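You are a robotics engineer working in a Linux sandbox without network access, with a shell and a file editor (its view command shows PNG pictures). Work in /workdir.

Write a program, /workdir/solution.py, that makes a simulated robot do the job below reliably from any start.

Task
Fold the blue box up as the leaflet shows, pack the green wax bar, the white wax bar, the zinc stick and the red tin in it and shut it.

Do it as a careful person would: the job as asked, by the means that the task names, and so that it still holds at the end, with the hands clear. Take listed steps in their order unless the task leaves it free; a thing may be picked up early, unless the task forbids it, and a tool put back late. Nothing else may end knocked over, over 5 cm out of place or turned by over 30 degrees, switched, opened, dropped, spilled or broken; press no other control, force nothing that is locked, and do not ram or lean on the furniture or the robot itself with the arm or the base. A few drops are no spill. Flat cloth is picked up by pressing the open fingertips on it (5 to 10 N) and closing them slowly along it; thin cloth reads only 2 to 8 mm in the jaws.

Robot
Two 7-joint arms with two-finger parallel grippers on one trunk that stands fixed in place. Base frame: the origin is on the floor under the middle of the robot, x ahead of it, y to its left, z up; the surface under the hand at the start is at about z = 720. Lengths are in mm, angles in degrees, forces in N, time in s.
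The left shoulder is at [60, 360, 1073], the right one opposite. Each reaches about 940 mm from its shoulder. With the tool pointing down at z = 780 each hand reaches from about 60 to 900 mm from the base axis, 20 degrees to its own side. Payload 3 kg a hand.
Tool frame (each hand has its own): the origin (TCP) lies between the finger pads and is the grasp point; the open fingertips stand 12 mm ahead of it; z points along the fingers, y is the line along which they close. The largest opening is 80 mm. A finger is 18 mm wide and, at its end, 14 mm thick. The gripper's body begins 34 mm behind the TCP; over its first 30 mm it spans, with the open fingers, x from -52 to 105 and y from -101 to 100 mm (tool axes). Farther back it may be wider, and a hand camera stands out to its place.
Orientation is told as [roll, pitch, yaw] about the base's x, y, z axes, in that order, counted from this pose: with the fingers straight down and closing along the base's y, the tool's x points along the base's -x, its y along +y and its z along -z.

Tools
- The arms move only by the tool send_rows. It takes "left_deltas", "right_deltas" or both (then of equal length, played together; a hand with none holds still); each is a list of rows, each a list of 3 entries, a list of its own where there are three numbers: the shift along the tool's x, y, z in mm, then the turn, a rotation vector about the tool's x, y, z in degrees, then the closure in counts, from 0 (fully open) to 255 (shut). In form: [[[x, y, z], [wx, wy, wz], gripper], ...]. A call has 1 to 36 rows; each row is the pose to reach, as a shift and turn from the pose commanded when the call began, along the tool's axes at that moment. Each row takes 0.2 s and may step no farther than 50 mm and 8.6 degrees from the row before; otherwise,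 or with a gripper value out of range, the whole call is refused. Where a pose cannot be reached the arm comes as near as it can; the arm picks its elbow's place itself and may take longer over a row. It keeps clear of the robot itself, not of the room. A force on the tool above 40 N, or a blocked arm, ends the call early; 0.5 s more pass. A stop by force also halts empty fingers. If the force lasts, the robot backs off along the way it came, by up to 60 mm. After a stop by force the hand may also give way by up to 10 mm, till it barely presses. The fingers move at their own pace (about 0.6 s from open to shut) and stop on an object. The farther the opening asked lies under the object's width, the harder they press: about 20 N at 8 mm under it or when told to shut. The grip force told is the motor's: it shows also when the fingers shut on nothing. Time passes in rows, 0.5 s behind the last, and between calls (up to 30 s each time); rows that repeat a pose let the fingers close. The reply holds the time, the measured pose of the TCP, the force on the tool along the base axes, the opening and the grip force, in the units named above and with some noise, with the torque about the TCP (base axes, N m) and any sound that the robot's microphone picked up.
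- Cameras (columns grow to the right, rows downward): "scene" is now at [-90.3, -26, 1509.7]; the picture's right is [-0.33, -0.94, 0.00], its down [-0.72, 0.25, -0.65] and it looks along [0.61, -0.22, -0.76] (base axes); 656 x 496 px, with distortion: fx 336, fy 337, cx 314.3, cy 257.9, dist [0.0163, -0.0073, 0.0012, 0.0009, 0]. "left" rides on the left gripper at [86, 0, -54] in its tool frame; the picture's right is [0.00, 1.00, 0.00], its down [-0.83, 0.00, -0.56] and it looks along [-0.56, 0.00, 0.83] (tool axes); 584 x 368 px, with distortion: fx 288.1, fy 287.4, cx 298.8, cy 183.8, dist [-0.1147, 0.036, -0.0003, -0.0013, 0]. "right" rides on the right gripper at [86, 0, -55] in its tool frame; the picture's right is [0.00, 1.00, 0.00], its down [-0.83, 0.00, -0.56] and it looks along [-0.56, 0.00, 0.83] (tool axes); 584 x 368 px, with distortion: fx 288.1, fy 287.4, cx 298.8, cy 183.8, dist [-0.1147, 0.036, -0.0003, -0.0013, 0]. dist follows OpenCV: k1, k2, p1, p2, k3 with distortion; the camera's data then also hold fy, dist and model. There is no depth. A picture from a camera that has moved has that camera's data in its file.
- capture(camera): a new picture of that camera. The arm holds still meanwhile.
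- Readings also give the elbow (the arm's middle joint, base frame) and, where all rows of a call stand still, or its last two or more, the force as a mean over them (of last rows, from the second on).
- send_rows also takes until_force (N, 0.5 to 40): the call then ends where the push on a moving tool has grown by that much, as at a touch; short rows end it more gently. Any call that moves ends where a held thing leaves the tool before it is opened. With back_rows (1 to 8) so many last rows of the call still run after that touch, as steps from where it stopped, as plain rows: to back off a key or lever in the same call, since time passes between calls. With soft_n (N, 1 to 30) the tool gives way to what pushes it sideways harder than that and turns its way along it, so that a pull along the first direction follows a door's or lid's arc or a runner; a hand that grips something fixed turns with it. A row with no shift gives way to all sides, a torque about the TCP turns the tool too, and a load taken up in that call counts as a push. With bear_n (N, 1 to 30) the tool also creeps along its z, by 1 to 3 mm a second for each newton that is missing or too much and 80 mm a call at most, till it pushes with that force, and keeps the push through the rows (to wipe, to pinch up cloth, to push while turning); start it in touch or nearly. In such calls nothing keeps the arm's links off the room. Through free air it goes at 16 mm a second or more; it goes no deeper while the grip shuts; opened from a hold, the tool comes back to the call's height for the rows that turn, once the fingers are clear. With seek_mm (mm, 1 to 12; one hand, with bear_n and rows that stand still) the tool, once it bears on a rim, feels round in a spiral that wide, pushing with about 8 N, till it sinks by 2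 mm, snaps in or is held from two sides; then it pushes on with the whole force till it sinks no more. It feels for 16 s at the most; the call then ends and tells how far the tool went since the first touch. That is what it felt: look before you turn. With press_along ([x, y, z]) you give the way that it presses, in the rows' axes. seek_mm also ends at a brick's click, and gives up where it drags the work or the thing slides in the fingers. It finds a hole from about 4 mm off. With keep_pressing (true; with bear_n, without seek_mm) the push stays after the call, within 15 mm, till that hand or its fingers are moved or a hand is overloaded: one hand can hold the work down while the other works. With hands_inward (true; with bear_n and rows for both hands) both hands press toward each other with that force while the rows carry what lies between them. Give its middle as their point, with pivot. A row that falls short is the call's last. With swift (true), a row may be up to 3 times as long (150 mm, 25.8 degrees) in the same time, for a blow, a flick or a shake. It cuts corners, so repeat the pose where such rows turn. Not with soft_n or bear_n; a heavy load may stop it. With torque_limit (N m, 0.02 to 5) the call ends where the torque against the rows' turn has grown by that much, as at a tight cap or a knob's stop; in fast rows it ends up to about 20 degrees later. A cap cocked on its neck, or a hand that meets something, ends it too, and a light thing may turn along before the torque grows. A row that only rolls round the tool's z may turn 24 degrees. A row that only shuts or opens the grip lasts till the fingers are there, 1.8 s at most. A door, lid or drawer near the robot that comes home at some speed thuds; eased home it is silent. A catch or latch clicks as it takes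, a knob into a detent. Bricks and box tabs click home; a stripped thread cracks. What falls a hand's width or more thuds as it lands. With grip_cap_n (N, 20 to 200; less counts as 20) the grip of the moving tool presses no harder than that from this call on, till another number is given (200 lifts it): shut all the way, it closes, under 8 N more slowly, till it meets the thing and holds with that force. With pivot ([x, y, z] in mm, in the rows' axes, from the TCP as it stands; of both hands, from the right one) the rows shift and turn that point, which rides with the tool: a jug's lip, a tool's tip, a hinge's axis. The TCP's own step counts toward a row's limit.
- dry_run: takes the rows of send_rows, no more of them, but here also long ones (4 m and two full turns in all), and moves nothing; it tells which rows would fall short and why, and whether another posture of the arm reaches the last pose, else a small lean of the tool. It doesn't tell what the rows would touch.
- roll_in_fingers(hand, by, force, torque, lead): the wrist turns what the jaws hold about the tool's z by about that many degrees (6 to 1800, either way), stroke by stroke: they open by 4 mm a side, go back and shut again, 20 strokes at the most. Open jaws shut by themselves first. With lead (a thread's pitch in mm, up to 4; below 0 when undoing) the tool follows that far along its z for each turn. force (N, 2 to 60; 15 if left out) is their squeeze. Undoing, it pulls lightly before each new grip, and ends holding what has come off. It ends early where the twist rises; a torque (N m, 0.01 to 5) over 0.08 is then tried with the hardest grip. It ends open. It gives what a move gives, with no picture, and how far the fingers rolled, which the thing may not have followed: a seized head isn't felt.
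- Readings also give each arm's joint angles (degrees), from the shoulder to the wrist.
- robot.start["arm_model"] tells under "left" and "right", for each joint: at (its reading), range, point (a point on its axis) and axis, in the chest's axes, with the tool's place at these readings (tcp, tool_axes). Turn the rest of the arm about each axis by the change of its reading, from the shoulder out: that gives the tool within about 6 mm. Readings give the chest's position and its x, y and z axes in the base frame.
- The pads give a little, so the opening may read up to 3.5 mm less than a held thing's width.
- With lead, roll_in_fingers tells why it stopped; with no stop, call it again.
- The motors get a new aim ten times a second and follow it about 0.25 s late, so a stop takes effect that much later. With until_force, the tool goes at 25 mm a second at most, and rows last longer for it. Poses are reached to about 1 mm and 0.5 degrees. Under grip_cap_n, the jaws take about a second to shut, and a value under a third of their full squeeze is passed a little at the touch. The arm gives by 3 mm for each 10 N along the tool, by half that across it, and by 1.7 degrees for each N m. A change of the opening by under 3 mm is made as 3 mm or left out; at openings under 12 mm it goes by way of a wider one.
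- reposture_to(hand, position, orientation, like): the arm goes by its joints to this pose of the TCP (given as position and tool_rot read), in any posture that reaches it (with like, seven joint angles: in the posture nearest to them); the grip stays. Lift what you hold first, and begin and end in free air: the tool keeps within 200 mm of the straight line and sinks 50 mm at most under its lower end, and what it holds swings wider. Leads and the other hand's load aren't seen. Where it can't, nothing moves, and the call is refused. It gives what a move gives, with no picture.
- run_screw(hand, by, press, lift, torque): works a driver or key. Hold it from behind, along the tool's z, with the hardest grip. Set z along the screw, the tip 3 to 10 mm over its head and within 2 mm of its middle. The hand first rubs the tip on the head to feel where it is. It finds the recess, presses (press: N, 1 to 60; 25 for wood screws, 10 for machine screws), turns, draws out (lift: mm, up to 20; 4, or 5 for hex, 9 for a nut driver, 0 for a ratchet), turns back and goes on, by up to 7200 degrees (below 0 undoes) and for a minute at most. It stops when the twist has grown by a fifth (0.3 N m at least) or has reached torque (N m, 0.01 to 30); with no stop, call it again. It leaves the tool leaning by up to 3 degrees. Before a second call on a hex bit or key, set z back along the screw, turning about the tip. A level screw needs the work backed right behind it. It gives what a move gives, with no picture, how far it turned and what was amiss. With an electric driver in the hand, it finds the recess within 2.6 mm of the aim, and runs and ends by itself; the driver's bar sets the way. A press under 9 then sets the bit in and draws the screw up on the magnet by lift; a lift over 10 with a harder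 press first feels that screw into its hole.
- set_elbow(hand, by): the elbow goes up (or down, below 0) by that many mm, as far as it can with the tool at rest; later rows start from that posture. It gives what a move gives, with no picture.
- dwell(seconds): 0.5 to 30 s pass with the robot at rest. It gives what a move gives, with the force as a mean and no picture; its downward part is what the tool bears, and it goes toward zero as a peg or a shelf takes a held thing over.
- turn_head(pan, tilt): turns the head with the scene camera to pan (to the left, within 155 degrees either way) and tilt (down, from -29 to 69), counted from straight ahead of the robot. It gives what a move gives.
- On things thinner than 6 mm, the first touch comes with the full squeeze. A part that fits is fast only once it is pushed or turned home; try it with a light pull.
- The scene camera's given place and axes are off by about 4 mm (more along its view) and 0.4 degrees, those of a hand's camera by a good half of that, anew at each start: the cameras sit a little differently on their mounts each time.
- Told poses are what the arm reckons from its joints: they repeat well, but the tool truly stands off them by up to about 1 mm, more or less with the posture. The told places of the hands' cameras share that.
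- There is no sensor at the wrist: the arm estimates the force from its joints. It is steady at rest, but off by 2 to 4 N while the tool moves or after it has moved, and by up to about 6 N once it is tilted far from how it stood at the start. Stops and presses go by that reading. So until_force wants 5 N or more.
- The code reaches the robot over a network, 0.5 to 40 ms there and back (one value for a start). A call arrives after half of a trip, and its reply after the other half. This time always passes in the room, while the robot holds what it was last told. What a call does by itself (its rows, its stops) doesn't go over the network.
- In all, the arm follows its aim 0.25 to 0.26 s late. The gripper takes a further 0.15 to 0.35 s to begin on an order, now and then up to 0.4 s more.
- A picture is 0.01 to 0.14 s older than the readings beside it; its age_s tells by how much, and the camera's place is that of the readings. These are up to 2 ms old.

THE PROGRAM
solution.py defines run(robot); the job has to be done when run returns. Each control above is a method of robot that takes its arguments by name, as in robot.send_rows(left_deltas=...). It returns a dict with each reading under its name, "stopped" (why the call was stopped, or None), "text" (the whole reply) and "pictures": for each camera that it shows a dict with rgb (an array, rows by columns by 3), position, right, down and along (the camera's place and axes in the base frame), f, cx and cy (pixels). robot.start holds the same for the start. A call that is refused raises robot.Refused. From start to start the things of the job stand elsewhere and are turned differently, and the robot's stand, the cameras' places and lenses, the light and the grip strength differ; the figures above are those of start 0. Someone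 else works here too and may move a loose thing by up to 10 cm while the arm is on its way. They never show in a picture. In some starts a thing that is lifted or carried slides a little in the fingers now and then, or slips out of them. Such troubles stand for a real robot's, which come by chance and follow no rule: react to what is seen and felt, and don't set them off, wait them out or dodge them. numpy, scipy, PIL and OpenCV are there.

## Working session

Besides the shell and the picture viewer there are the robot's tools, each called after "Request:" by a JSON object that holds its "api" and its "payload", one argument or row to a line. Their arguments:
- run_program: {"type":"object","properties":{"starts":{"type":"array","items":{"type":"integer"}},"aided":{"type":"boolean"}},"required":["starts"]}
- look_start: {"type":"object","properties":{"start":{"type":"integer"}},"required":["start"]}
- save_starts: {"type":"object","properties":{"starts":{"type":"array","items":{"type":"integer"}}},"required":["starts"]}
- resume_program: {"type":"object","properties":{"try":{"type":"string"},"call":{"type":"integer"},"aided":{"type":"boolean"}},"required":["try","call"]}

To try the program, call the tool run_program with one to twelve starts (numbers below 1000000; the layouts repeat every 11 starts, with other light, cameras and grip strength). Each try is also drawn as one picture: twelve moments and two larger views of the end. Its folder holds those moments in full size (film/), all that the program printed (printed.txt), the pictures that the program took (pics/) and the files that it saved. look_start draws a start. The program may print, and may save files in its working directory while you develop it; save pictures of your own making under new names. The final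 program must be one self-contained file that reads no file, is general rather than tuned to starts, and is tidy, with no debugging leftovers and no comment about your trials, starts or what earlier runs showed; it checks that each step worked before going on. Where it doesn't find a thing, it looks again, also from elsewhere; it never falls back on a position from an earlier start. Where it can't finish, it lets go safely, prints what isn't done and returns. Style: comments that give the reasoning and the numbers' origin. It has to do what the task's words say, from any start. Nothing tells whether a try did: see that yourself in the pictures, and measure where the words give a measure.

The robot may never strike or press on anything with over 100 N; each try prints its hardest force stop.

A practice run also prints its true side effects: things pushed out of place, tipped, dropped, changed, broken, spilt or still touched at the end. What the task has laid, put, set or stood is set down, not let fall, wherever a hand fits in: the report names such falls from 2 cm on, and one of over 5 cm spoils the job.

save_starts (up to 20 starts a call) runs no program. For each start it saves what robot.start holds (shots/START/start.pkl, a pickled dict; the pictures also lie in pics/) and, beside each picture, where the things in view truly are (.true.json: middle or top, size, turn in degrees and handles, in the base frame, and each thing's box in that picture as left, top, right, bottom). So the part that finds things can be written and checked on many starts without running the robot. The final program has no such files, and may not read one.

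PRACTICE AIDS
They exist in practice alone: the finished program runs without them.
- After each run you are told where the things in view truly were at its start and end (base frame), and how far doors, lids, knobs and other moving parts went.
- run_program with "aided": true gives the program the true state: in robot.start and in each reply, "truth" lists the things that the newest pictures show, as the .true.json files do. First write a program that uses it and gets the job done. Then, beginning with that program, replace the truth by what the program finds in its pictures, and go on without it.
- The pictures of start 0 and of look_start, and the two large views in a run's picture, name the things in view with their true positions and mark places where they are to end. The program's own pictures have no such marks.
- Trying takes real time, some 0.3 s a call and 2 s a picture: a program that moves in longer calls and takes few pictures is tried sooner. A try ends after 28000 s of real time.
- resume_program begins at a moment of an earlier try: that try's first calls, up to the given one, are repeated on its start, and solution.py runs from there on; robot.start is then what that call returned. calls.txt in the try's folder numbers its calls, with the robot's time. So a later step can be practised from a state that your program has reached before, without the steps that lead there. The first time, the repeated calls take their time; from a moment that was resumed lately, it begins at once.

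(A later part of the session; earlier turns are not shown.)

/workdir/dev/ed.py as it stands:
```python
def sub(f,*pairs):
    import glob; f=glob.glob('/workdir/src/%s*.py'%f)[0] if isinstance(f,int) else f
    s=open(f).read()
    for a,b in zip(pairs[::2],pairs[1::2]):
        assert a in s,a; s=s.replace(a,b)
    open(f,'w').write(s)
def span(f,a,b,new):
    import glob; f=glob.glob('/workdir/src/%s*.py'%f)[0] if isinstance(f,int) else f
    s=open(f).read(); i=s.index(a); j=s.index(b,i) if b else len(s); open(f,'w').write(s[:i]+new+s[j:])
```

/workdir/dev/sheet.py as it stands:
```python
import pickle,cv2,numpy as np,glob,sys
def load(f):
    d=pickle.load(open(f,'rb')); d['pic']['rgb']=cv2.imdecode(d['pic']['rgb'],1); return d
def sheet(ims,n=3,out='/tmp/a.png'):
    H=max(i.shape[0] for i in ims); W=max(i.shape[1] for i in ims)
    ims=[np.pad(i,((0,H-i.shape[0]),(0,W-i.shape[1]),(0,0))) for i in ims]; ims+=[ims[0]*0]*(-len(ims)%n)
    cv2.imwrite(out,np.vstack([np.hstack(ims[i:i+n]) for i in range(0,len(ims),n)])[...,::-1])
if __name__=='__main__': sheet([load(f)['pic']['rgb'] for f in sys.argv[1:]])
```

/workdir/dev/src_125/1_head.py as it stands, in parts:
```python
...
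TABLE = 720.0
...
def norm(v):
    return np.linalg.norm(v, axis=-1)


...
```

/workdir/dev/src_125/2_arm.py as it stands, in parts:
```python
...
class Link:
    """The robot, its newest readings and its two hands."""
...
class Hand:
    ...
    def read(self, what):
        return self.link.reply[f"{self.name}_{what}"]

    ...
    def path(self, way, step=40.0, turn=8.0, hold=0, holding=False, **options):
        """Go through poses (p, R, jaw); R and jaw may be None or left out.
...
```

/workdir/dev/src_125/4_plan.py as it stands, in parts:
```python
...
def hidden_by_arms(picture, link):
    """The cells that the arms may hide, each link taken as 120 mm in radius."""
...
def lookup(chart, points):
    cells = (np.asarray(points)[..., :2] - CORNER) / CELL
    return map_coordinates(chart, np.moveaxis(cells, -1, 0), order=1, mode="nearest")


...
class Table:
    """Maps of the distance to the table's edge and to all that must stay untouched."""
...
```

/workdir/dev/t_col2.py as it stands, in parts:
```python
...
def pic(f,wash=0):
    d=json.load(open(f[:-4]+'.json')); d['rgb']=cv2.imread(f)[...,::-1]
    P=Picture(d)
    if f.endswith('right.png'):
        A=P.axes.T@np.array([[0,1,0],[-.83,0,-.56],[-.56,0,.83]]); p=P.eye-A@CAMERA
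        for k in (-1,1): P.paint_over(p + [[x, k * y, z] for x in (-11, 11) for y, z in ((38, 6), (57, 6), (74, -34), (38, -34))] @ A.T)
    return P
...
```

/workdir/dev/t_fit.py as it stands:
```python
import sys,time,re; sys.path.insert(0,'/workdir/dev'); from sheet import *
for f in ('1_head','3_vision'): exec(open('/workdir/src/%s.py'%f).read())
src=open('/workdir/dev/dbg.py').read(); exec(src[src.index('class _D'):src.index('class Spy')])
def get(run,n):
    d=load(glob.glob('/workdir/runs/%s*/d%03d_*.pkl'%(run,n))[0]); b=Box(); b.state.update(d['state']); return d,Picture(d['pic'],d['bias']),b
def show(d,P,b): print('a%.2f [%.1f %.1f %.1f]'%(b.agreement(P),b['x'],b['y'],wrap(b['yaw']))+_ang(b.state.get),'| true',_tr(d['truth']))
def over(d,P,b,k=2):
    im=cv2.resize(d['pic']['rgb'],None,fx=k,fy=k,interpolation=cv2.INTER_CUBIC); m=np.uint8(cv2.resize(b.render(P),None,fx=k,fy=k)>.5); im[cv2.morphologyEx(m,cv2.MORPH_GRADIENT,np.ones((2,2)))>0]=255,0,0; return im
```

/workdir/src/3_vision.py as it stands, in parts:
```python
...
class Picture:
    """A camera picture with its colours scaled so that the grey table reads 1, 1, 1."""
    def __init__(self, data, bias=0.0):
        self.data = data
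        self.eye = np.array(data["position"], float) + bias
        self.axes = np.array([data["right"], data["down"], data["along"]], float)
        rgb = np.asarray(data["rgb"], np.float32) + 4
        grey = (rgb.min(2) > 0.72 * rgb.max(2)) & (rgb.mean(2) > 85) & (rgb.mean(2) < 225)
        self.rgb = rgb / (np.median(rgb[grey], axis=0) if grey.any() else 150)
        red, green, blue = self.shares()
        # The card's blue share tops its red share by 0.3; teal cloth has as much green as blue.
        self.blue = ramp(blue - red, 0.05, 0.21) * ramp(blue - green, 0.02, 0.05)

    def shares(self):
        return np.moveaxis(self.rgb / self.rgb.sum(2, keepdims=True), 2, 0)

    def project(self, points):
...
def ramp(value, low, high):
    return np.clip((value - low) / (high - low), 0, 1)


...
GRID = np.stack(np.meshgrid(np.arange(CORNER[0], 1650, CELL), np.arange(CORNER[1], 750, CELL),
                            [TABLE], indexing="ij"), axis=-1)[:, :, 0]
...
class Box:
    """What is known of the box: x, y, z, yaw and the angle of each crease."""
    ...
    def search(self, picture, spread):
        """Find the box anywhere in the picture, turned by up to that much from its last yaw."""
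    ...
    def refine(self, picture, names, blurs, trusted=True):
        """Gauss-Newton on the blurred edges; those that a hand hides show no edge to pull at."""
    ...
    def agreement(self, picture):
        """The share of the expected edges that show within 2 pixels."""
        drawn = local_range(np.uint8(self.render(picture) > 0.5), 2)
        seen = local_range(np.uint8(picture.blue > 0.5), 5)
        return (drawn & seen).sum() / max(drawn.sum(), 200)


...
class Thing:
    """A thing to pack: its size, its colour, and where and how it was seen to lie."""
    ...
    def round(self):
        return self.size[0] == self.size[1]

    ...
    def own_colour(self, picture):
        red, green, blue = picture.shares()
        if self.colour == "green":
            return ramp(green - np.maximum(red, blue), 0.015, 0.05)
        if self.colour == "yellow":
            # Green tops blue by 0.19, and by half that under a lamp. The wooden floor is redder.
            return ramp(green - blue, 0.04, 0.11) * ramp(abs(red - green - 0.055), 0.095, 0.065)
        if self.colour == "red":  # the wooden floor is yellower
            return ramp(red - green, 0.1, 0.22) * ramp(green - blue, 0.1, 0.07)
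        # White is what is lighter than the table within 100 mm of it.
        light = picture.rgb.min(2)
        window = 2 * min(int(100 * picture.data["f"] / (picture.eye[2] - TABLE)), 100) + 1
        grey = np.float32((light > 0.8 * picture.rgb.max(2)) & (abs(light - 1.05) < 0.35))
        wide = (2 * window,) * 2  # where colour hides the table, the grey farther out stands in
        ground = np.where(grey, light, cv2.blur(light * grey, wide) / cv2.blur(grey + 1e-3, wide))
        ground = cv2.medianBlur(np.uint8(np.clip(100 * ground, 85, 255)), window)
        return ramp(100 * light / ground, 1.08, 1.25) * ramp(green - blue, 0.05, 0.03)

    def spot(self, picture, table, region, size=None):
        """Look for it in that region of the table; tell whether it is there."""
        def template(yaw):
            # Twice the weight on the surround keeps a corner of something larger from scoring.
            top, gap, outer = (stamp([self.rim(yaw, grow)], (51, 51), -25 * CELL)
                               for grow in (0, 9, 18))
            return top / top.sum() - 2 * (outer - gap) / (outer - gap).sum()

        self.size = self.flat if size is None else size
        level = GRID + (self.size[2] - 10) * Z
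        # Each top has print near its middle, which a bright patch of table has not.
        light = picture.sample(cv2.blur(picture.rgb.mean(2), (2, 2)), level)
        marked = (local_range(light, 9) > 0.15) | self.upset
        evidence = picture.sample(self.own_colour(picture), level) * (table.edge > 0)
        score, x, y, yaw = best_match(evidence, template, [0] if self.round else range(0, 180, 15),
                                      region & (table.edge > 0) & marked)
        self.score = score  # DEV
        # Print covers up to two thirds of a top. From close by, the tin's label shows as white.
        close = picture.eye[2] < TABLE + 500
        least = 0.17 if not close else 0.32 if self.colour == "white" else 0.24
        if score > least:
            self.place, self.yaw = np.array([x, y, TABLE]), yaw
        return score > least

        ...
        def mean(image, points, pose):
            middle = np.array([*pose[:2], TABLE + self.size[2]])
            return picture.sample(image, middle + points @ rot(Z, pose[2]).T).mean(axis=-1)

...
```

View /tmp/a.png

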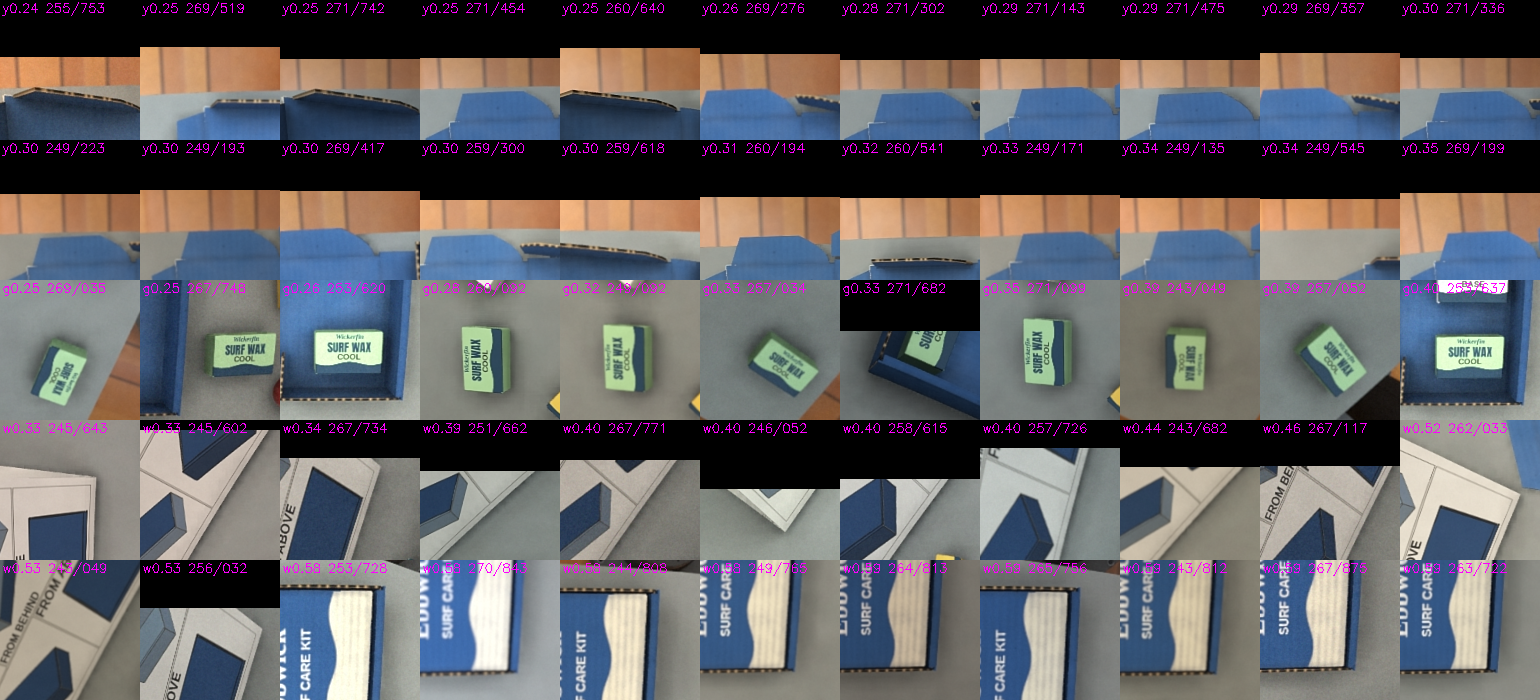

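```bash
cd /workdir && python3 - <<'E'
exec(open('dev/ed.py').read())
sub(3,'''            # Green tops blue by 0.19, and by half that under a lamp. The wooden floor is redder.
            return ramp(green - blue, 0.04, 0.11) * ramp(abs(red - green - 0.055), 0.095, 0.065)
''','''            # This reads 0.12, or 0.08 where a lamp bleaches it; wood and green wax stay under 0.03.
            return ramp(green - blue - abs(red - green), 0.025, 0.075)
''')
E
sed -n 560,690p src/6_job.py; python3 dev/t_col3.py /tmp/new.pkl | grep yellow; python3 - <<'E'
import sys; sys.path.insert(0,'dev')
from t_col2 import *
R=pickle.load(open('/tmp/new.pkl','rb'))
for x in R:
    if x['col']=='green' and x['true'] and x['score']<.5 and x['off']<155: print(x['f'],round(x['score'],2),round(x['off']))
E
```

```text
        self.clear_way("back wall")

        def done():
            self.left_aside()
            self.look("back wall")
            return box["back wall"] > 27

        def act():
            self.settle("back wall")
            self.left_aside()
            self.hold_front_wall()
            raise_back_wall(self.right, box)

        self.until("the back wall raised", done, act)

    def pack(self):
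        """The bars lie along the sides, the stick along the back, the tin between the bars."""
        box = self.box
        green, white, stick, tin = self.things
        self.left_away()

        def put(thing, x, y, camera_side, by_ends=False):
            def done():
                self.look()
                self.look_for(thing, thing.trail)
                askew = wrap(2 * (thing.yaw - box["yaw"] - 90 * (not by_ends))) / 2
                # A bar may as well lie nearer its wall, since both are shifted afterwards.
                off = min(norm(thing.place - box.at(k * x, y)) for k in np.linspace(1, 1.6, 7))
                return (off < 6 and (thing.round or abs(askew) < 7)
                        and not thing.standing and not thing.misses)

            def act():
                self.carry(thing, box.at(x, y, CARD), box.axes @ camera_side, by_ends)

            self.until(f"the {thing.name} packed", done, act, tries=10)
            self.packed.append(thing)

        put(green, -42, -11, Y)
        put(white, 42, -11, Y)
        lane = self.part_bars(green, white)
        put(stick, 0, 46, Y, by_ends=True)
        put(tin, lane, -11, X)

    def part_bars(self, *bars):
        """The fingers needed room beside the bars; now the tin needs it between them.

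        Each bar goes 53 mm from the middle: from 59 on, a lid wing would land on it.
        Tells where the lane between them lies.
        """
        hand, box, aim, most = self.right, self.box, 53, 57

        def offset(bar):
            return (bar.place - box.at(0, 0)) @ box.axes[:, 0]

        def done():
            self.look()
            for bar in bars:
                self.look_for(bar)
            left, right = map(offset, bars)
            return right - left > 2 * aim - 4 and max(-left, right) < most

        def act():
            ex, ey, _ = box.axes.T
            if max(abs(offset(bar)) for bar in bars) > aim - 4:  # only a correction is left
                bar = max(bars, key=lambda bar: abs(abs(offset(bar)) - aim))
                self.slide(bar, (aim * np.sign(offset(bar)) - offset(bar)) * ex)
                return
            # The shut fingers push slowly; opening the jaws instead would fling the bars.
            gap, reach = (bars[0].place + bars[1].place) / 2 + 27 * Z, aim - 24 - FINGER
            hand.fly(gap, upright(ey), 0, height=170)
            hand.move(gap + 25 * Z)
            if hand.lower_to(gap) > 4:
                raise Mishap("the fingers did not get between the wax bars")
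            for x in (-reach, reach, 0):
                hand.move(box.at(x, -11, 27), step=2, hold=1)
                note(hand, "part")  # DEV
            hand.rise(170)

        self.until("the wax bars pushed apart", done, act, tries=6)
        return np.mean([*map(offset, bars)])

    def shut(self):
        box = self.box

        def done():
            self.left_aside()
            self.look("back wall")
            # Shut is 180; the pale band along the lid's edge makes it read up to 7 less.
            return box["back wall"] + box["lid"] > 169

        def act():
            self.settle("back wall")
            self.left_aside()
            shut_lid(self.right, self.left, box)

        self.until("the lid shut", done, act)

    def steps(self):
        return [("find the box and the things", self.survey),
                ("raise the sides", self.raise_sides),
                ("fold the front ears in", lambda: self.fold_ears("front")),
                ("roll the front wall over", self.lock_front_wall),
                ("fold the back ears in", lambda: self.fold_ears("back")),
                ("fold the wings, the flap and the back wall", self.fold_lid),
                ("pack the four things", self.pack),
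                ("shut the lid", self.shut)]


def run(robot):
    robot = spy(robot)  # DEV
    job = Job(robot)
    steps = job.steps()
    steps = resume(job, steps)  # DEV
    try:
        while steps:
            checkpoint(job, steps)  # DEV
            steps[0][1]()
            steps.pop(0)
        print("The box is folded, packed and shut.")
    except (GiveUp, Mishap, robot.Refused) as trouble:
        print(f"Stopped: {trouble}. Not done: " + "; ".join(name for name, _ in steps) + ".")
        log(traceback.format_exc())  # DEV
    try:
        job.let_go()
    except (Mishap, robot.Refused) as trouble:
        print(f"The hands could not be moved clear: {trouble}")
yellow centred [  0   0   0   0   0   0   0   0   0   0   0   0   0   0   0   0   3 111 117   3]
yellow aside [ 0  0  0  0  0  0  1  0  1  0  1  1  2  0  0  0  3 46 61 26]
yellow false [2170   21    1    1    0    1    1    0    0    0    0    0    0    0    0    0    0    0    0    0]
runs/123_start253/pics/034_right.png 0.45 149
runs/123_start253/pics/618_right.png 0.5 19
runs/123_start253/pics/620_right.png 0.26 86
runs/123_start253/pics/637_right.png 0.4 80
runs/123_start253/pics/639_right.png 0.44 82
runs/123_start253/pics/656_right.png 0.4 89
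runs/123_start253/pics/659_right.png 0.48 21
runs/123_start254/pics/886_right.png 0.43 21
runs/123_start262/pics/767_right.png 0.47 103
```

```bash
cd /workdir && python3 - <<'E'
import sys; sys.path.insert(0,'dev')
from t_col2 import *
from sheet import sheet
np.set_printoptions(precision=3,suppress=True,linewidth=170)
R=pickle.load(open('/tmp/new.pkl','rb')); ims=[]
for x in R:
    if x['col']=='green' and x['true'] and x['score']<.5 and x['off']<110:
        P=pic(x['f']); u,v=np.int32(P.project(x['place']+24*Z)); w=np.s_[v-50:v+50,u-50:u+50]
        r,g,b=P.shares(); m=((g-b)[w]>0.02)&(P.rgb[...,1][w]>0.95*np.percentile(P.rgb[...,1][w],95))
        raw=P.data['rgb'].astype(float)+4
        print(x['f'][5:],(raw/P.rgb)[0,0].round(),'raw',np.median(raw[w][m],0),'g-r',np.percentile((g-r)[w][m],[10,50,90]),'g-b',np.percentile((g-b)[w][m],[10,50,90]))
        ims.append(P.data['rgb'])
sheet([ims[i] for i in (0,1,4,6)],2)
E
```

```text
123_start253/pics/618_right.png [175. 178. 170.] raw [225. 259. 209.] g-r [0.035 0.042 0.054] g-b [0.039 0.056 0.071]
123_start253/pics/620_right.png [188. 192. 183.] raw [237. 259. 221.] g-r [0.013 0.023 0.035] g-b [0.028 0.036 0.049]
123_start253/pics/637_right.png [182. 186. 177.] raw [230. 259. 214.] g-r [0.024 0.033 0.043] g-b [0.035 0.046 0.058]
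123_start253/pics/639_right.png [180. 183. 175.] raw [230. 259. 214.] g-r [0.027 0.034 0.046] g-b [0.034 0.047 0.061]
123_start253/pics/656_right.png [185. 189. 180.] raw [231. 259. 215.] g-r [0.025 0.031 0.041] g-b [0.036 0.046 0.054]
123_start253/pics/659_right.png [174. 178. 170.] raw [224. 259. 208.] g-r [0.035 0.042 0.051] g-b [0.041 0.058 0.069]
123_start254/pics/886_right.png [141. 174. 188.] raw [188. 259. 237.] g-r [0.029 0.036 0.048] g-b [0.047 0.055 0.067]
123_start262/pics/767_right.png [183. 180. 168.] raw [236. 259. 205.] g-r [0.006 0.036 0.05 ] g-b [0.036 0.054 0.161]
```

View /tmp/a.png

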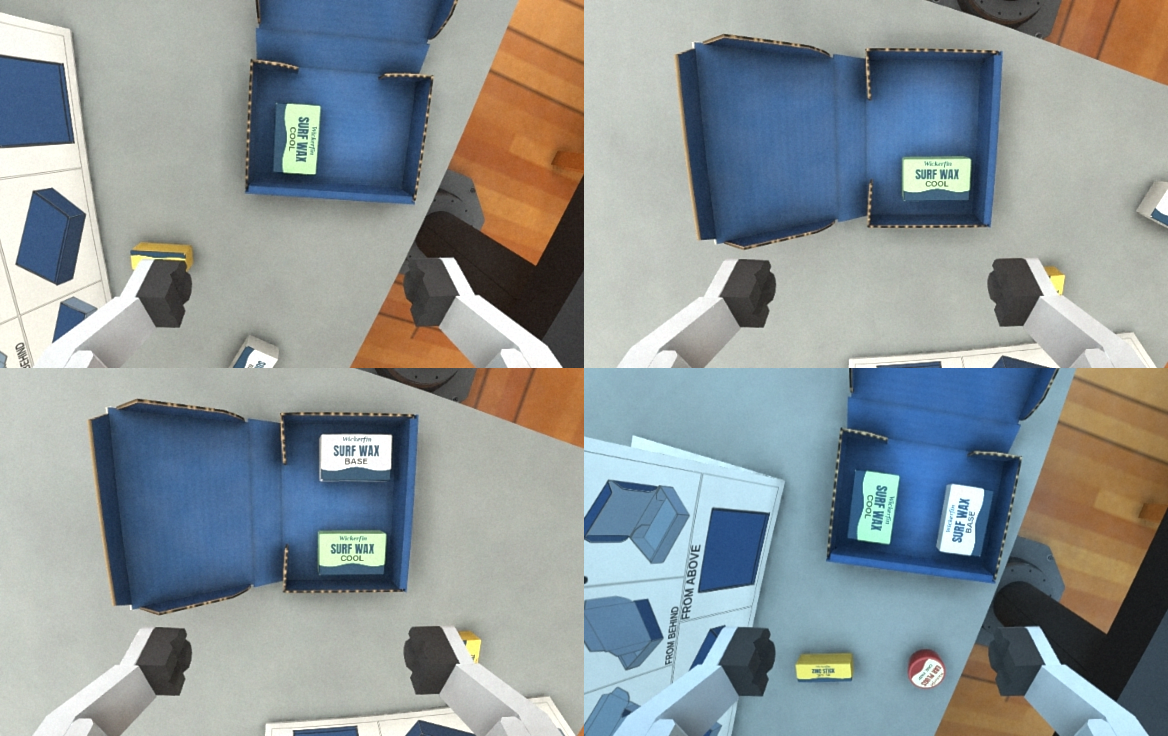

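```bash
cd /workdir && python3 - <<'E'
import cv2,glob,numpy as np
np.set_printoptions(precision=1,suppress=True,linewidth=170)
def m(f): return cv2.imread(f).reshape(-1,3).mean(0)[::-1]
for cam in ('right','left','scene'):
    M=np.array([m(f) for f in glob.glob('shots/*/pics/000_%s.png'%cam)])
    print(cam,np.percentile(M.mean(1),[0,1,5,25,50,75,95,99,100]), 'G',np.percentile(M[:,1],[0,1,5,25,50,75,95,99,100]))
for r in ('123_start253','123_start254','123_start262','123_start255','125_start273'):
    print(r,m('runs/%s/pics/000_right.png'%r),np.percentile([m(f).mean() for f in glob.glob('runs/%s/pics/*_right.png'%r)],[0,50,100]))
L=sorted((m(f)[1],f.split('/')[1]) for f in glob.glob('shots/2*/pics/000_right.png'))
print([(round(a),b,int(b)%11) for a,b in L[:5]+L[-8:]])
def cast(f):
    i=cv2.imread(f)[...,::-1].astype(float)+4; g=(i.min(2)>.72*i.max(2))&(i.mean(2)>85)&(i.mean(2)<225); s=np.median(i[g],0); return round(s.min()/s.max(),2),round(g.mean(),2),s.tolist(),f.split('/')[1]
for cam in ('right','left','scene'): print(cam,sorted(cast(f) for f in glob.glob('shots/*/pics/000_%s.png'%cam))[:5])
E
```

```text
right [ 76.6  91.9 102.4 115.2 121.7 129.7 149.  155.  159.4] G [ 75.3  91.  100.4 114.9 121.4 129.5 149.5 155.1 158.2]
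left [ 87.3  99.6 106.  114.3 122.7 133.4 145.1 153.  156.4] G [ 88.   99.6 106.5 114.9 122.7 134.  145.7 154.7 158.2]
scene [ 94.7 105.6 109.1 116.  121.9 128.3 138.2 145.4 149.3] G [ 94.4 104.8 108.  114.9 120.4 127.1 136.7 142.8 150.8]
123_start253 [153.3 148.6 141.4] [112.2 145.8 166. ]
123_start254 [111.3 126.2 132.2] [ 93.8 122.7 138.6]
123_start262 [143.4 145.1 143.8] [106.9 134.8 161.1]
123_start255 [158.6 135.6 116.7] [114.1 139.7 163.2]
125_start273 [146.9 160.7 174.4] [109.8 137.5 167.2]
[(75, '2023', 10), (87, '2032', 8), (92, '2097', 7), (92, '2010', 8), (95, '2004', 2), (150, '2091', 1), (152, '2122', 10), (152, '2143', 9), (153, '2104', 3), (155, '2077', 9), (155, '2014', 1), (156, '2105', 4), (158, '2142', 8)]
right [(np.float64(0.78), np.float64(0.4), [167.0, 148.0, 131.0], '2129'), (np.float64(0.82), np.float64(0.68), [148.0, 136.0, 121.0], '2006'), (np.float64(0.84), np.float64(0.36), [124.0, 118.0, 104.0], '2097'), (np.float64(0.84), np.float64(0.57), [160.0, 146.0, 134.0], '2035'), (np.float64(0.84), np.float64(0.61), [141.0, 131.0, 119.0], '2144')]
left [(np.float64(0.8), np.float64(0.63), [157.0, 141.0, 126.0], '2099'), (np.float64(0.8), np.float64(0.66), [138.0, 124.0, 111.0], '2115'), (np.float64(0.82), np.float64(0.68), [156.0, 148.0, 128.0], '2002'), (np.float64(0.84), np.float64(0.61), [167.0, 155.0, 140.0], '2050'), (np.float64(0.84), np.float64(0.63), [129.0, 121.0, 108.0], '116')]
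scene [(np.float64(0.78), np.float64(0.31), [172.0, 153.0, 134.0], '2066'), (np.float64(0.78), np.float64(0.36), [184.0, 161.0, 144.0], '2141'), (np.float64(0.81), np.float64(0.32), [189.0, 168.0, 154.0], '2109'), (np.float64(0.81), np.float64(0.36), [183.0, 166.0, 148.0], '2031'), (np.float64(0.83), np.float64(0.27), [185.0, 166.0, 154.0], '2050')]
```

```bash
cd /workdir && cat dev/t_scene.py; python3 - <<'E'
exec(open('dev/ed.py').read())
sub(3,'''        rgb = np.asarray(data["rgb"], np.float32) + 4
        grey = (rgb.min(2) > 0.72 * rgb.max(2)) & (rgb.mean(2) > 85) & (rgb.mean(2) < 225)
        self.rgb = rgb / (np.median(rgb[grey], axis=0) if grey.any() else 150)
''','''        rgb = np.asarray(data["rgb"], np.float32) + 4
        self.rgb, self.dazzled = rgb / 150, rgb[..., 1] > 254
        well_lit = (rgb.mean(2) > 0.7 * rgb.mean()) & (rgb.mean(2) < 225)
        for _ in range(3):  # under a strong colour cast, little of the table passes at first
            grey = well_lit & (self.rgb.min(2) > 0.72 * self.rgb.max(2))
            if grey.any():
                self.rgb = rgb / np.median(rgb[grey], axis=0)
''','''        if self.colour == "green":
            return ramp(green - np.maximum(red, blue), 0.015, 0.05)
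''','''        # On the wax, green leads by 0.06; a third of that is left where it dazzles the camera.
        greenish = ramp((green - np.maximum(red, blue)) * (1 + 2 * picture.dazzled), 0.015, 0.05)
        if self.colour == "green":
            return greenish
''','''        return ramp(100 * light / ground, 1.08, 1.25) * ramp(green - blue, 0.05, 0.03)
''','''        untinted = ramp(green - blue, 0.05, 0.03) * (1 - greenish)
        return ramp(100 * light / ground, 1.08, 1.25) * untinted
''')
E
```

```text
exec(open('/workdir/dev/t_fit.py').read())
TH=[Thing("green wax bar", (75, 48, 24), "green"),Thing("white wax bar", (75, 48, 24), "white"),Thing("zinc stick", (70, 27, 26), "yellow"),Thing("red tin", (48, 48, 22), "red")]
o={}
for f in sorted(glob.glob('/workdir/runs/067*/d*_scene*.pkl')+glob.glob('/workdir/runs/0[789]*/d*_scene*.pkl')+glob.glob('/workdir/runs/1*/d*_scene*.pkl')):
    d=load(f); P=Picture(d['pic'])
    for th in TH:
        t=d['truth'].get(th.name)
        if t: th.spot(P,norm(GRID-t['centre'])<30); o.setdefault(th.name,[]).append((round(float(th.score),2),round(float(th.contrast),2)))
for k,v in o.items(): print(k,len(v),sorted(v)[:5],sorted(c for _,c in v)[:5])
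```

```bash
cd /workdir && cat > dev/t_surv.py <<'E'
import glob,json,sys,pickle,types
for f in sorted(glob.glob(sys.argv[1]+'/[1-4]*.py')): exec(open(f).read())
cv2.setNumThreads(1)
def one(s):
    st=pickle.load(open('shots/%s/start.pkl'%s,'rb')); link=Link(types.SimpleNamespace(start=st))
    tr={o['name']:o for o in json.load(open('shots/%s/pics/000_scene.true.json'%s))['things']}
    scene=Picture(st['pictures']['scene']); box=Box(); hidden=hidden_by_arms(scene,link)
    o=tr['blue box']; box.state.update(x=o['centre'][0],y=o['centre'][1],yaw=o['yaw'])
    box.refine(scene,["x","y","yaw"],(2,1))
    try: table=Table(scene,hidden,box)
    except Mishap: return dict(s=s,table=None)
    out=dict(s=s,table=(table.edge>0).sum()*9e-6,agree=box.agreement(scene))
    for t in [Thing("green wax bar",(75,48,24),"green"),Thing("white wax bar",(75,48,24),"white"),Thing("zinc stick",(70,27,26),"yellow"),Thing("red tin",(48,48,22),"red")]:
        if t.name not in tr: continue
        d=norm(GRID[...,:2]-tr[t.name]['centre'][:2])
        t.spot(scene,table,(table.room>0)&(d<30)); a=t.score
        t.spot(scene,table,(table.room>0)&(d>70)); out[t.colour]=(a,t.score,bool(lookup(hidden*1.0,[tr[t.name]['centre']])[0]))
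    return out
if __name__=='__main__':
    from multiprocessing import Pool
    with Pool(2) as p: R=p.map(one,sorted((f.split('/')[1] for f in glob.glob('shots/*/start.pkl')),key=int),5)
    pickle.dump(R,open(sys.argv[2],'wb'))
    np.set_printoptions(precision=2,suppress=True,linewidth=170)
    print('no table',[x['s'] for x in R if x['table'] is None]); R=[x for x in R if x['table']]
    q=[0,1,5,50,95,99,100]
    print('area',np.percentile([x['table'] for x in R],q),[(x['s'],round(x['table'],2)) for x in R if abs(x['table']/np.median([y['table'] for y in R if int(y['s'])%11==int(x['s'])%11])-1)>.12])
    for c in ('green','white','yellow','red'):
        S=[x for x in R if c in x]
        print(c,'true',np.percentile([x[c][0] for x in S if not x[c][2]],q),'false',np.percentile([x[c][1] for x in S],q),'bad',[(x['s'],*np.round(x[c],2).tolist()) for x in S if x[c][0]<max(.17,x[c][1]) and not x[c][2]])
E
time python3 dev/t_surv.py dev/src_125 /tmp/s_old.pkl
```

```text
no table []
area [0.86 1.04 1.32 1.38 1.47 1.48 1.49] [('114', np.float64(0.95)), ('2061', np.float64(0.86)), ('2116', np.float64(1.05))]
green true [0.51 0.53 0.59 0.9  0.96 0.98 0.98] false [0.   0.   0.   0.02 0.07 0.09 0.14] bad []
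white true [0.49 0.51 0.52 0.56 0.6  0.61 0.63] false [0.22 0.27 0.4  0.51 0.66 0.73 0.78] bad [('1', 0.6000000238418579, 0.6299999952316284, 0.0), ('2', 0.5899999737739563, 0.6399999856948853, 0.0), ('6', 0.5699999928474426, 0.5799999833106995, 0.0), ('10', 0.5799999833106995, 0.7300000190734863, 0.0), ('100', 0.5, 0.5299999713897705, 0.0), ('106', 0.5899999737739563, 0.6499999761581421, 0.0), ('111', 0.6000000238418579, 0.6000000238418579, 0.0), ('114', 0.5699999928474426, 0.6299999952316284, 0.0), ('119', 0.5799999833106995, 0.6200000047683716, 0.0), ('2019', 0.5199999809265137, 0.6100000143051147, 0.0), ('2021', 0.550000011920929, 0.6200000047683716, 0.0), ('2031', 0.5699999928474426, 0.6399999856948853, 0.0), ('2044', 0.5400000214576721, 0.5600000023841858, 0.0), ('2046', 0.5299999713897705, 0.5799999833106995, 0.0), ('2047', 0.5299999713897705, 0.550000011920929, 0.0), ('2052', 0.5299999713897705, 0.5600000023841858, 0.0), ('2064', 0.550000011920929, 0.6299999952316284, 0.0), ('2069', 0.49000000953674316, 0.5299999713897705, 0.0), ('2073', 0.5299999713897705, 0.5400000214576721, 0.0), ('2083', 0.5899999737739563, 0.7099999785423279, 0.0), ('2086', 0.550000011920929, 0.6100000143051147, 0.0), ('2091', 0.5400000214576721, 0.6100000143051147, 0.0), ('2098', 0.5899999737739563, 0.6000000238418579, 0.0), ('2101', 0.5600000023841858, 0.5600000023841858, 0.0), ('2102', 0.5899999737739563, 0.6899999976158142, 0.0), ('2105', 0.6299999952316284, 0.6499999761581421, 0.0), ('2112', 0.6100000143051147, 0.7300000190734863, 0.0), ('2121', 0.5099999904632568, 0.6399999856948853, 0.0), ('2124', 0.5199999809265137, 0.5199999809265137, 0.0), ('2135', 0.5400000214576721, 0.550000011920929, 0.0), ('2137', 0.5899999737739563, 0.6200000047683716, 0.0), ('2141', 0.5699999928474426, 0.5699999928474426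, 0.0), ('2142', 0.5299999713897705, 0.5400000214576721, 0.0), ('2145', 0.550000011920929, 0.5600000023841858, 0.0), ('2147', 0.5799999833106995, 0.6499999761581421, 0.0), ('2151', 0.5400000214576721, 0.6000000238418579, 0.0), ('2156', 0.6000000238418579, 0.6299999952316284, 0.0)]
yellow true [0.46 0.47 0.53 0.69 0.9  0.91 0.91] false [0.   0.01 0.03 0.14 0.29 0.33 0.36] bad []
red true [0.18 0.2  0.25 0.36 0.53 0.54 0.56] false [0.   0.   0.   0.01 0.02 0.04 0.05] bad []
real	3m5.152s
user	5m47.691s
sys	0m14.510s
```

```bash
cd /workdir && python3 dev/t_surv.py src /tmp/s_new.pkl
```

```text
no table []
area [0.86 1.04 1.32 1.38 1.47 1.48 1.49] [('114', np.float64(0.95)), ('2061', np.float64(0.86)), ('2116', np.float64(1.05))]
green true [0.53 0.53 0.59 0.9  0.97 0.98 0.98] false [0.   0.   0.   0.02 0.14 0.24 0.33] bad []
white true [0.49 0.51 0.52 0.56 0.6  0.62 0.63] false [0.22 0.29 0.4  0.51 0.66 0.73 0.78] bad [('1', 0.5899999737739563, 0.6299999952316284, 0.0), ('2', 0.5899999737739563, 0.6399999856948853, 0.0), ('6', 0.5699999928474426, 0.5799999833106995, 0.0), ('10', 0.5799999833106995, 0.7300000190734863, 0.0), ('100', 0.5, 0.5299999713897705, 0.0), ('106', 0.5899999737739563, 0.6499999761581421, 0.0), ('111', 0.6000000238418579, 0.6000000238418579, 0.0), ('114', 0.5699999928474426, 0.6299999952316284, 0.0), ('119', 0.5799999833106995, 0.6200000047683716, 0.0), ('2019', 0.5199999809265137, 0.6100000143051147, 0.0), ('2021', 0.550000011920929, 0.6100000143051147, 0.0), ('2031', 0.5699999928474426, 0.6399999856948853, 0.0), ('2041', 0.550000011920929, 0.5600000023841858, 0.0), ('2044', 0.5400000214576721, 0.5600000023841858, 0.0), ('2046', 0.5400000214576721, 0.5799999833106995, 0.0), ('2047', 0.5299999713897705, 0.5600000023841858, 0.0), ('2052', 0.5299999713897705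, 0.6200000047683716, 0.0), ('2057', 0.550000011920929, 0.550000011920929, 0.0), ('2064', 0.550000011920929, 0.6299999952316284, 0.0), ('2069', 0.49000000953674316, 0.5299999713897705, 0.0), ('2073', 0.5299999713897705, 0.5400000214576721, 0.0), ('2083', 0.5899999737739563, 0.699999988079071, 0.0), ('2086', 0.550000011920929, 0.6100000143051147, 0.0), ('2091', 0.5400000214576721, 0.6100000143051147, 0.0), ('2098', 0.5899999737739563, 0.6000000238418579, 0.0), ('2102', 0.5899999737739563, 0.6899999976158142, 0.0), ('2105', 0.6299999952316284, 0.6499999761581421, 0.0), ('2112', 0.6200000047683716, 0.7400000095367432, 0.0), ('2121', 0.5099999904632568, 0.6399999856948853, 0.0), ('2135', 0.5400000214576721, 0.550000011920929, 0.0), ('2137', 0.5899999737739563, 0.6200000047683716, 0.0), ('2140', 0.5199999809265137, 0.5199999809265137, 0.0), ('2141', 0.5699999928474426, 0.5699999928474426, 0.0), ('2142', 0.5299999713897705, 0.5400000214576721, 0.0), ('2145', 0.550000011920929, 0.550000011920929, 0.0), ('2147', 0.5799999833106995, 0.6499999761581421, 0.0), ('2151', 0.5400000214576721, 0.6000000238418579, 0.0), ('2156', 0.6000000238418579, 0.6299999952316284, 0.0)]
yellow true [0.56 0.57 0.62 0.8  0.89 0.9  0.91] false [0.   0.   0.   0.02 0.15 0.26 0.37] bad []
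red true [0.18 0.2  0.24 0.36 0.53 0.55 0.56] false [0.   0.   0.   0.01 0.02 0.04 0.05] bad []
```

```bash
cd /workdir && python3 dev/t_col3.py /tmp/new.pkl
```

```text
green centred [  0   0   0   0   0   0   0   0   0   0   0   0   0   0   6  69 106   6   0   0]
green aside [  0   0   0   0   0   0   2   1   6   3   2   2   3   3   5 119 266 190  30   8]
green false [2164    5    8    8    3    5    2    0    0    0    0    0    0    0    0    0    0    0    0    0]
white centred [ 0  0  0  0  0  0  0  0  0  0  0  0  0 18 86 17  0  0  0  0]
white aside [  0   0   0   0   0   0   0   0   5  15   5   8  31 178 334 114   1   0   0   0]
white false [1600  200   97   46   72   14   29   22   16   21   17   17    7    5   29    3    0    0    0    0]
yellow centred [  0   0   0   0   0   0   0   0   0   0   0   0   0   0   0   0   4 105 122   2]
yellow aside [ 0  0  0  0  0  0  1  0  1  0  1  1  2  0  0  0  4 48 59 25]
yellow false [2172   19    1    0    1    1    1    0    0    0    0    0    0    0    0    0    0    0    0    0]
red centred [ 0  0  0  0  0  0  6 22 44 20  8  0  0  1  0  0  0  0  0  0]
red aside [ 0  0  0  0  0  0  3 23 78 79 31  0  0  0  0  0  0  0  0  0]
red false [1280  224  391  260   38    2    0    0    0    0    0    0    0    0    0    0    0    0    0    0]
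```

```bash
cd /workdir && python3 - <<'E'
exec(open('dev/ed.py').read())
sub(3,'''        # Print covers up to two thirds of a top. From close by, the tin's label shows as white.
        close = picture.eye[2] < TABLE + 500
        least = 0.17 if not close else 0.32 if self.colour == "white" else 0.24
''','''        # A carton scores about 0.6. The tin's label hides two thirds of its red, and is white.
        least = {"red": 0.18, "white": 0.32}.get(self.colour, 0.24)
        if picture.eye[2] > TABLE + 500:  # what the head camera finds is checked from close by
            least *= 0.7
''')
E
diff dev/src_125/3_vision.py src/3_vision.py
cat > dev/t_over.py <<'E'
import glob,json,sys,pickle,types
for f in sorted(glob.glob('src/[1-4]*.py')): exec(open(f).read())
cv2.setNumThreads(1)
import sheet as S
d0=S.load(sorted(glob.glob('runs/118_start242/d*_scene.pkl'))[0])
def one(f):
    d=json.load(open(f[:-4]+'.json')); d['rgb']=cv2.imread(f)[...,::-1]; scene=Picture(d); box=Box()
    hidden=hidden_by_arms(scene,LINK)
    box.search(scene,180); box.refine(scene,["x","y","yaw"],(2,2,1,1)); table=Table(scene,hidden,box)
    out=dict(f=f,table=(table.edge>0).sum()*9e-6,agree=box.agreement(scene))
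    for t in [Thing("g",(75,48,24),"green"),Thing("w",(75,48,24),"white"),Thing("z",(70,27,26),"yellow"),Thing("r",(48,48,22),"red")]:
        ok=t.spot(scene,table,table.room>0); a,p=t.score,t.place
        if ok: t.spot(scene,table,(table.room>0)&(norm(GRID-p)>70))
        out[t.colour]=(float(a),float(t.score),p,t.place)
    return out
if __name__=='__main__':
    print(d0.keys())
E
cd /workdir && PYTHONPATH=dev python3 dev/t_over.py; grep -n "def keep" -A16 dev/dbg.py; sed -n 1,60p src/2_arm.py
```

```text
11,12c11,16
<         grey = (rgb.min(2) > 0.72 * rgb.max(2)) & (rgb.mean(2) > 85) & (rgb.mean(2) < 225)
<         self.rgb = rgb / (np.median(rgb[grey], axis=0) if grey.any() else 150)
---
>         self.rgb, self.dazzled = rgb / 150, rgb[..., 1] > 254
>         well_lit = (rgb.mean(2) > 0.7 * rgb.mean()) & (rgb.mean(2) < 225)
>         for _ in range(3):  # under a strong colour cast, little of the table passes at first
>             grey = well_lit & (self.rgb.min(2) > 0.72 * self.rgb.max(2))
>             if grey.any():
>                 self.rgb = rgb / np.median(rgb[grey], axis=0)
268a273,274
>         # On the wax, green leads by 0.06; a third of that is left where it dazzles the camera.
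>         greenish = ramp((green - np.maximum(red, blue)) * (1 + 2 * picture.dazzled), 0.015, 0.05)
270,272c276,279
<             return ramp(green - np.maximum(red, blue), 0.015, 0.05)
<         if self.colour == "yellow":  # the wooden floor is redder
<             return ramp(green - blue, 0.07, 0.15) * ramp(abs(red - green - 0.07), 0.1, 0.06)
---
>             return greenish
>         if self.colour == "yellow":
>             # This reads 0.12, or 0.08 where a lamp bleaches it; wood and green wax stay under 0.03.
>             return ramp(green - blue - abs(red - green), 0.025, 0.075)
282c289,290
<         return ramp(100 * light / ground, 1.08, 1.25) * ramp(green - blue, 0.05, 0.03)
---
>         untinted = ramp(green - blue, 0.05, 0.03) * (1 - greenish)
>         return ramp(100 * light / ground, 1.08, 1.25) * untinted
301,303c309,312
<         # Print covers up to two thirds of a top. From close by, the tin's label shows as white.
<         close = picture.eye[2] < TABLE + 500
<         least = 0.17 if not close else 0.32 if self.colour == "white" else 0.24
---
>         # A carton scores about 0.6. The tin's label hides two thirds of its red, and is white.
>         least = {"red": 0.18, "white": 0.32}.get(self.colour, 0.24)
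>         if picture.eye[2] > TABLE + 500:  # what the head camera finds is checked from close by
>             least *= 0.7
34:def keep(rep,cam,tag,job):
35-    pic=dict(rep['pictures'][cam]); pic['rgb']=cv2.imencode('.png',np.asarray(pic['rgb'],np.uint8))[1]
36-    pickle.dump(dict(pic=pic,truth=truth(rep),state=dict(job.box.state),bias=job.right.R@job.bias),open('d%03d_%s.pkl'%(_D.n,tag),'wb'))
37-    if job.stations is not None: checkpoint(job,None)
38-def report(job,pic):
39-    b=job.box; T=_D.T; t=T.get('blue box'); s=''
40-    for n,a in zip(_N,_S):
41-        if abs(b[n]-_D.shot.get('e'+n,0))>3: _D.shot['e'+n]=b[n]; s+=' %s%.0f'%(a,b[n])
42-    e=t and np.array([b['x']-t['centre'][0],b['y']-t['centre'][1],wrap(b['yaw']-t['yaw'])])
43-    log('look',_D.n,'a%.2f'%b.agreement(pic)+(' [%.0f %.0f %.0f]'%(b['x'],b['y'],wrap(b['yaw'])) if not t else ' ERR%s'%e if abs(e).max()>2 else '')+s,'|',_tr())
44-def report_thing(t):
45-    r=_D.T.get(t.name); b=_D.job.box; e=r and np.array([*(t.place[:2]-r['centre'][:2]),wrap(t.yaw-r['yaw'])*(not t.round)])
46-    log(t.name[:5],_D.n,'%.2f'%t.score,*(['UPSET',t.fits,t.size,r and (r['centre'][2],r.get('tilt'))] if t.upset else []),'(%.0f %.0f)'%tuple(((t.place-b.at(0,0))@b.axes)[:2]),*(('ERR',e) if r and abs(e).max()>2.2 else ()))
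47-def where(m): return ' < '.join(f.name for f in traceback.extract_tb(m.__traceback__)[::-1] if f.name not in('until','path','move','act','<lambda>'))
48-def note(h,tag):
49-    b=_D.job.box; log('   ',tag,_D.n,h.name[0],'%.0f %.0f %.0f F %.0f %.0f %.0f w%.0f'%(*((h.pose()[0]-b.at(0,0))@b.axes),*(h.force()@b.axes),h.read('gripper_width')),_tr())
50-def checkpoint(job,steps):
# ---------------------------------------------------------------- the arms

class Link:
    """The robot, its newest readings and its two hands."""

    def __init__(self, robot):
        self.robot, self.reply = robot, robot.start
        self.left, self.right = Hand(self, "left"), Hand(self, "right")


class Hand:
    """One arm, driven by poses in the base frame: (p, R, jaw) is its command."""

    def __init__(self, link, name):
        self.link, self.robot, self.name = link, link.robot, name
        self.side = 1 if name == "right" else -1
        self.p, self.R = self.pose()
        self.jaw = self.read("gripper_width")
        self.zero = np.zeros(3)

    def read(self, what):
        return self.link.reply[f"{self.name}_{what}"]

    def pose(self):
        turn = Rotation.from_euler("xyz", self.read("tool_rot"), degrees=True)
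        return np.array(self.read("position"), float), turn.as_matrix() @ DOWN

    def point(self, in_tool):
        """Where a point of the tool is measured to be."""
        p, R = self.pose()
        return p + R @ in_tool

    def tare(self):
        self.zero = np.array(self.read("contact_force"), float)

    def force(self):
        return self.read("contact_force") - self.zero

    def path(self, way, step=40.0, turn=8.0, hold=0, holding=False, **options):
        """Go through poses (p, R, jaw); R and jaw may be None or left out.

        Card that gives way between the jaws also reads as a held thing leaving
        the tool, so that stop counts as a mishap only when holding is set.
        """
        poses = [(self.p, self.R, self.jaw)]
        for goal in way:
            p0, R0, _ = last = poses[-1]
            p, R, jaw = (old if new is None else new
                         for new, old in zip((*goal, None, None), last))
            swing = Rotation.from_matrix(R0.T @ R).as_rotvec(degrees=True)
            count = int(max(1, np.ceil(norm(p - p0) / step), np.ceil(norm(swing) / turn)))
            poses += [(p0 + (p - p0) * k, R0 @ rot(swing, k), jaw)
                      for k in np.arange(1, count + 1) / count]
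        poses = poses[1:] + poses[-1:] * hold
        while poses:
            batch = poses[:36]
            rows = [[(self.R.T @ (p - self.p)).tolist(),
                     Rotation.from_matrix(self.R.T @ R).as_rotvec(degrees=True).tolist(),
                     int(round(np.clip(255 * (1 - jaw / 80), 0, 255)))] for p, R, jaw in batch]
            reply = self.robot.send_rows(**{self.name + "_deltas": rows}, **options)Traceback (most recent call last):
  File "/workdir/dev/t_over.py", line 2, in <module>
    for f in sorted(glob.glob('src/[1-4]*.py')): exec(open(f).read())
                                                 ~~~~^^^^^^^^^^^^^^^^
  File "<string>", line 20, in <module>
ModuleNotFoundError: No module named 'cv2'
```

```bash
cd /workdir && cat > dev/t_over.py <<'E'
import glob,json,sys,pickle,types
for f in sorted(glob.glob('src/[1-4]*.py')): exec(open(f).read())
cv2.setNumThreads(1)
NS=types.SimpleNamespace
LINK=NS(left=NS(name='left',read=lambda w:[55,340,1398],pose=lambda:[np.array([200,720,1040.])]),right=NS(name='right',read=lambda w:[55,-345,1398],pose=lambda:[np.array([196,-778,1010.])]))
def one(f):
    d=json.load(open(f[:-4]+'.json')); d['rgb']=cv2.imread(f)[...,::-1]; scene=Picture(d); box=Box()
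    hidden=hidden_by_arms(scene,LINK)
    box.search(scene,180); box.refine(scene,["x","y","yaw"],(2,2,1,1)); table=Table(scene,hidden,box)
    out=dict(f=f,table=(table.edge>0).sum()*9e-6,agree=box.agreement(scene))
    for t in [Thing("g",(75,48,24),"green"),Thing("w",(75,48,24),"white"),Thing("z",(70,27,26),"yellow"),Thing("r",(48,48,22),"red")]:
        ok=t.spot(scene,table,table.room>0); a,p=t.score,t.place
        if ok: t.spot(scene,table,(table.room>0)&(norm(GRID-p)>70))
        out[t.colour]=(float(a),float(t.score),p,t.place)
    return out
if __name__=='__main__':
    from multiprocessing import Pool
    fs={r.split('start')[1]:sorted(glob.glob(r+'/pics/*_scene.png'))[1:2] for r in sorted(glob.glob('runs/1[012]*'))}
    fs=[f[0] for f in fs.values() if f and f[0].endswith('005_scene.png')]
    with Pool(2) as p: R=p.map(one,fs,2)
    pickle.dump(R,open('/tmp/over.pkl','wb'))
    np.set_printoptions(precision=2,suppress=True,linewidth=170); q=[0,5,50,95,100]
    print(len(R),np.percentile([x['table'] for x in R],q),np.percentile([x['agree'] for x in R],q))
    for c in ('green','white','yellow','red'):
        print(c,np.percentile([x[c][0] for x in R],q),np.percentile([x[c][1] for x in R],q))
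    for x in R:
        a,b,p,q=x['white']
        if a-b<.1: print(x['f'],'%.2f %.2f'%(a,b),p[:2],q[:2])
E
time python3 dev/t_over.py
```

```text
50 [1.37 1.38 1.41 1.47 1.49] [0.77 0.83 0.99 1.   1.  ]
green [0.44 0.53 0.9  0.95 0.97] [0.   0.   0.01 0.13 0.18]
white [0.5  0.52 0.58 0.62 0.63] [0.11 0.15 0.21 0.47 0.48]
yellow [0.54 0.59 0.77 0.89 0.93] [0.   0.   0.01 0.09 0.15]
red [0.24 0.27 0.37 0.53 0.56] [0.   0.   0.01 0.06 0.07]
runs/125_start264/pics/005_scene.png 0.57 0.48 [447. -22.] [ 420. -613.]
runs/125_start265/pics/005_scene.png 0.54 0.46 [513. -58.] [ 411. -628.]
real	1m13.202s
user	2m12.845s
sys	0m5.440s
```

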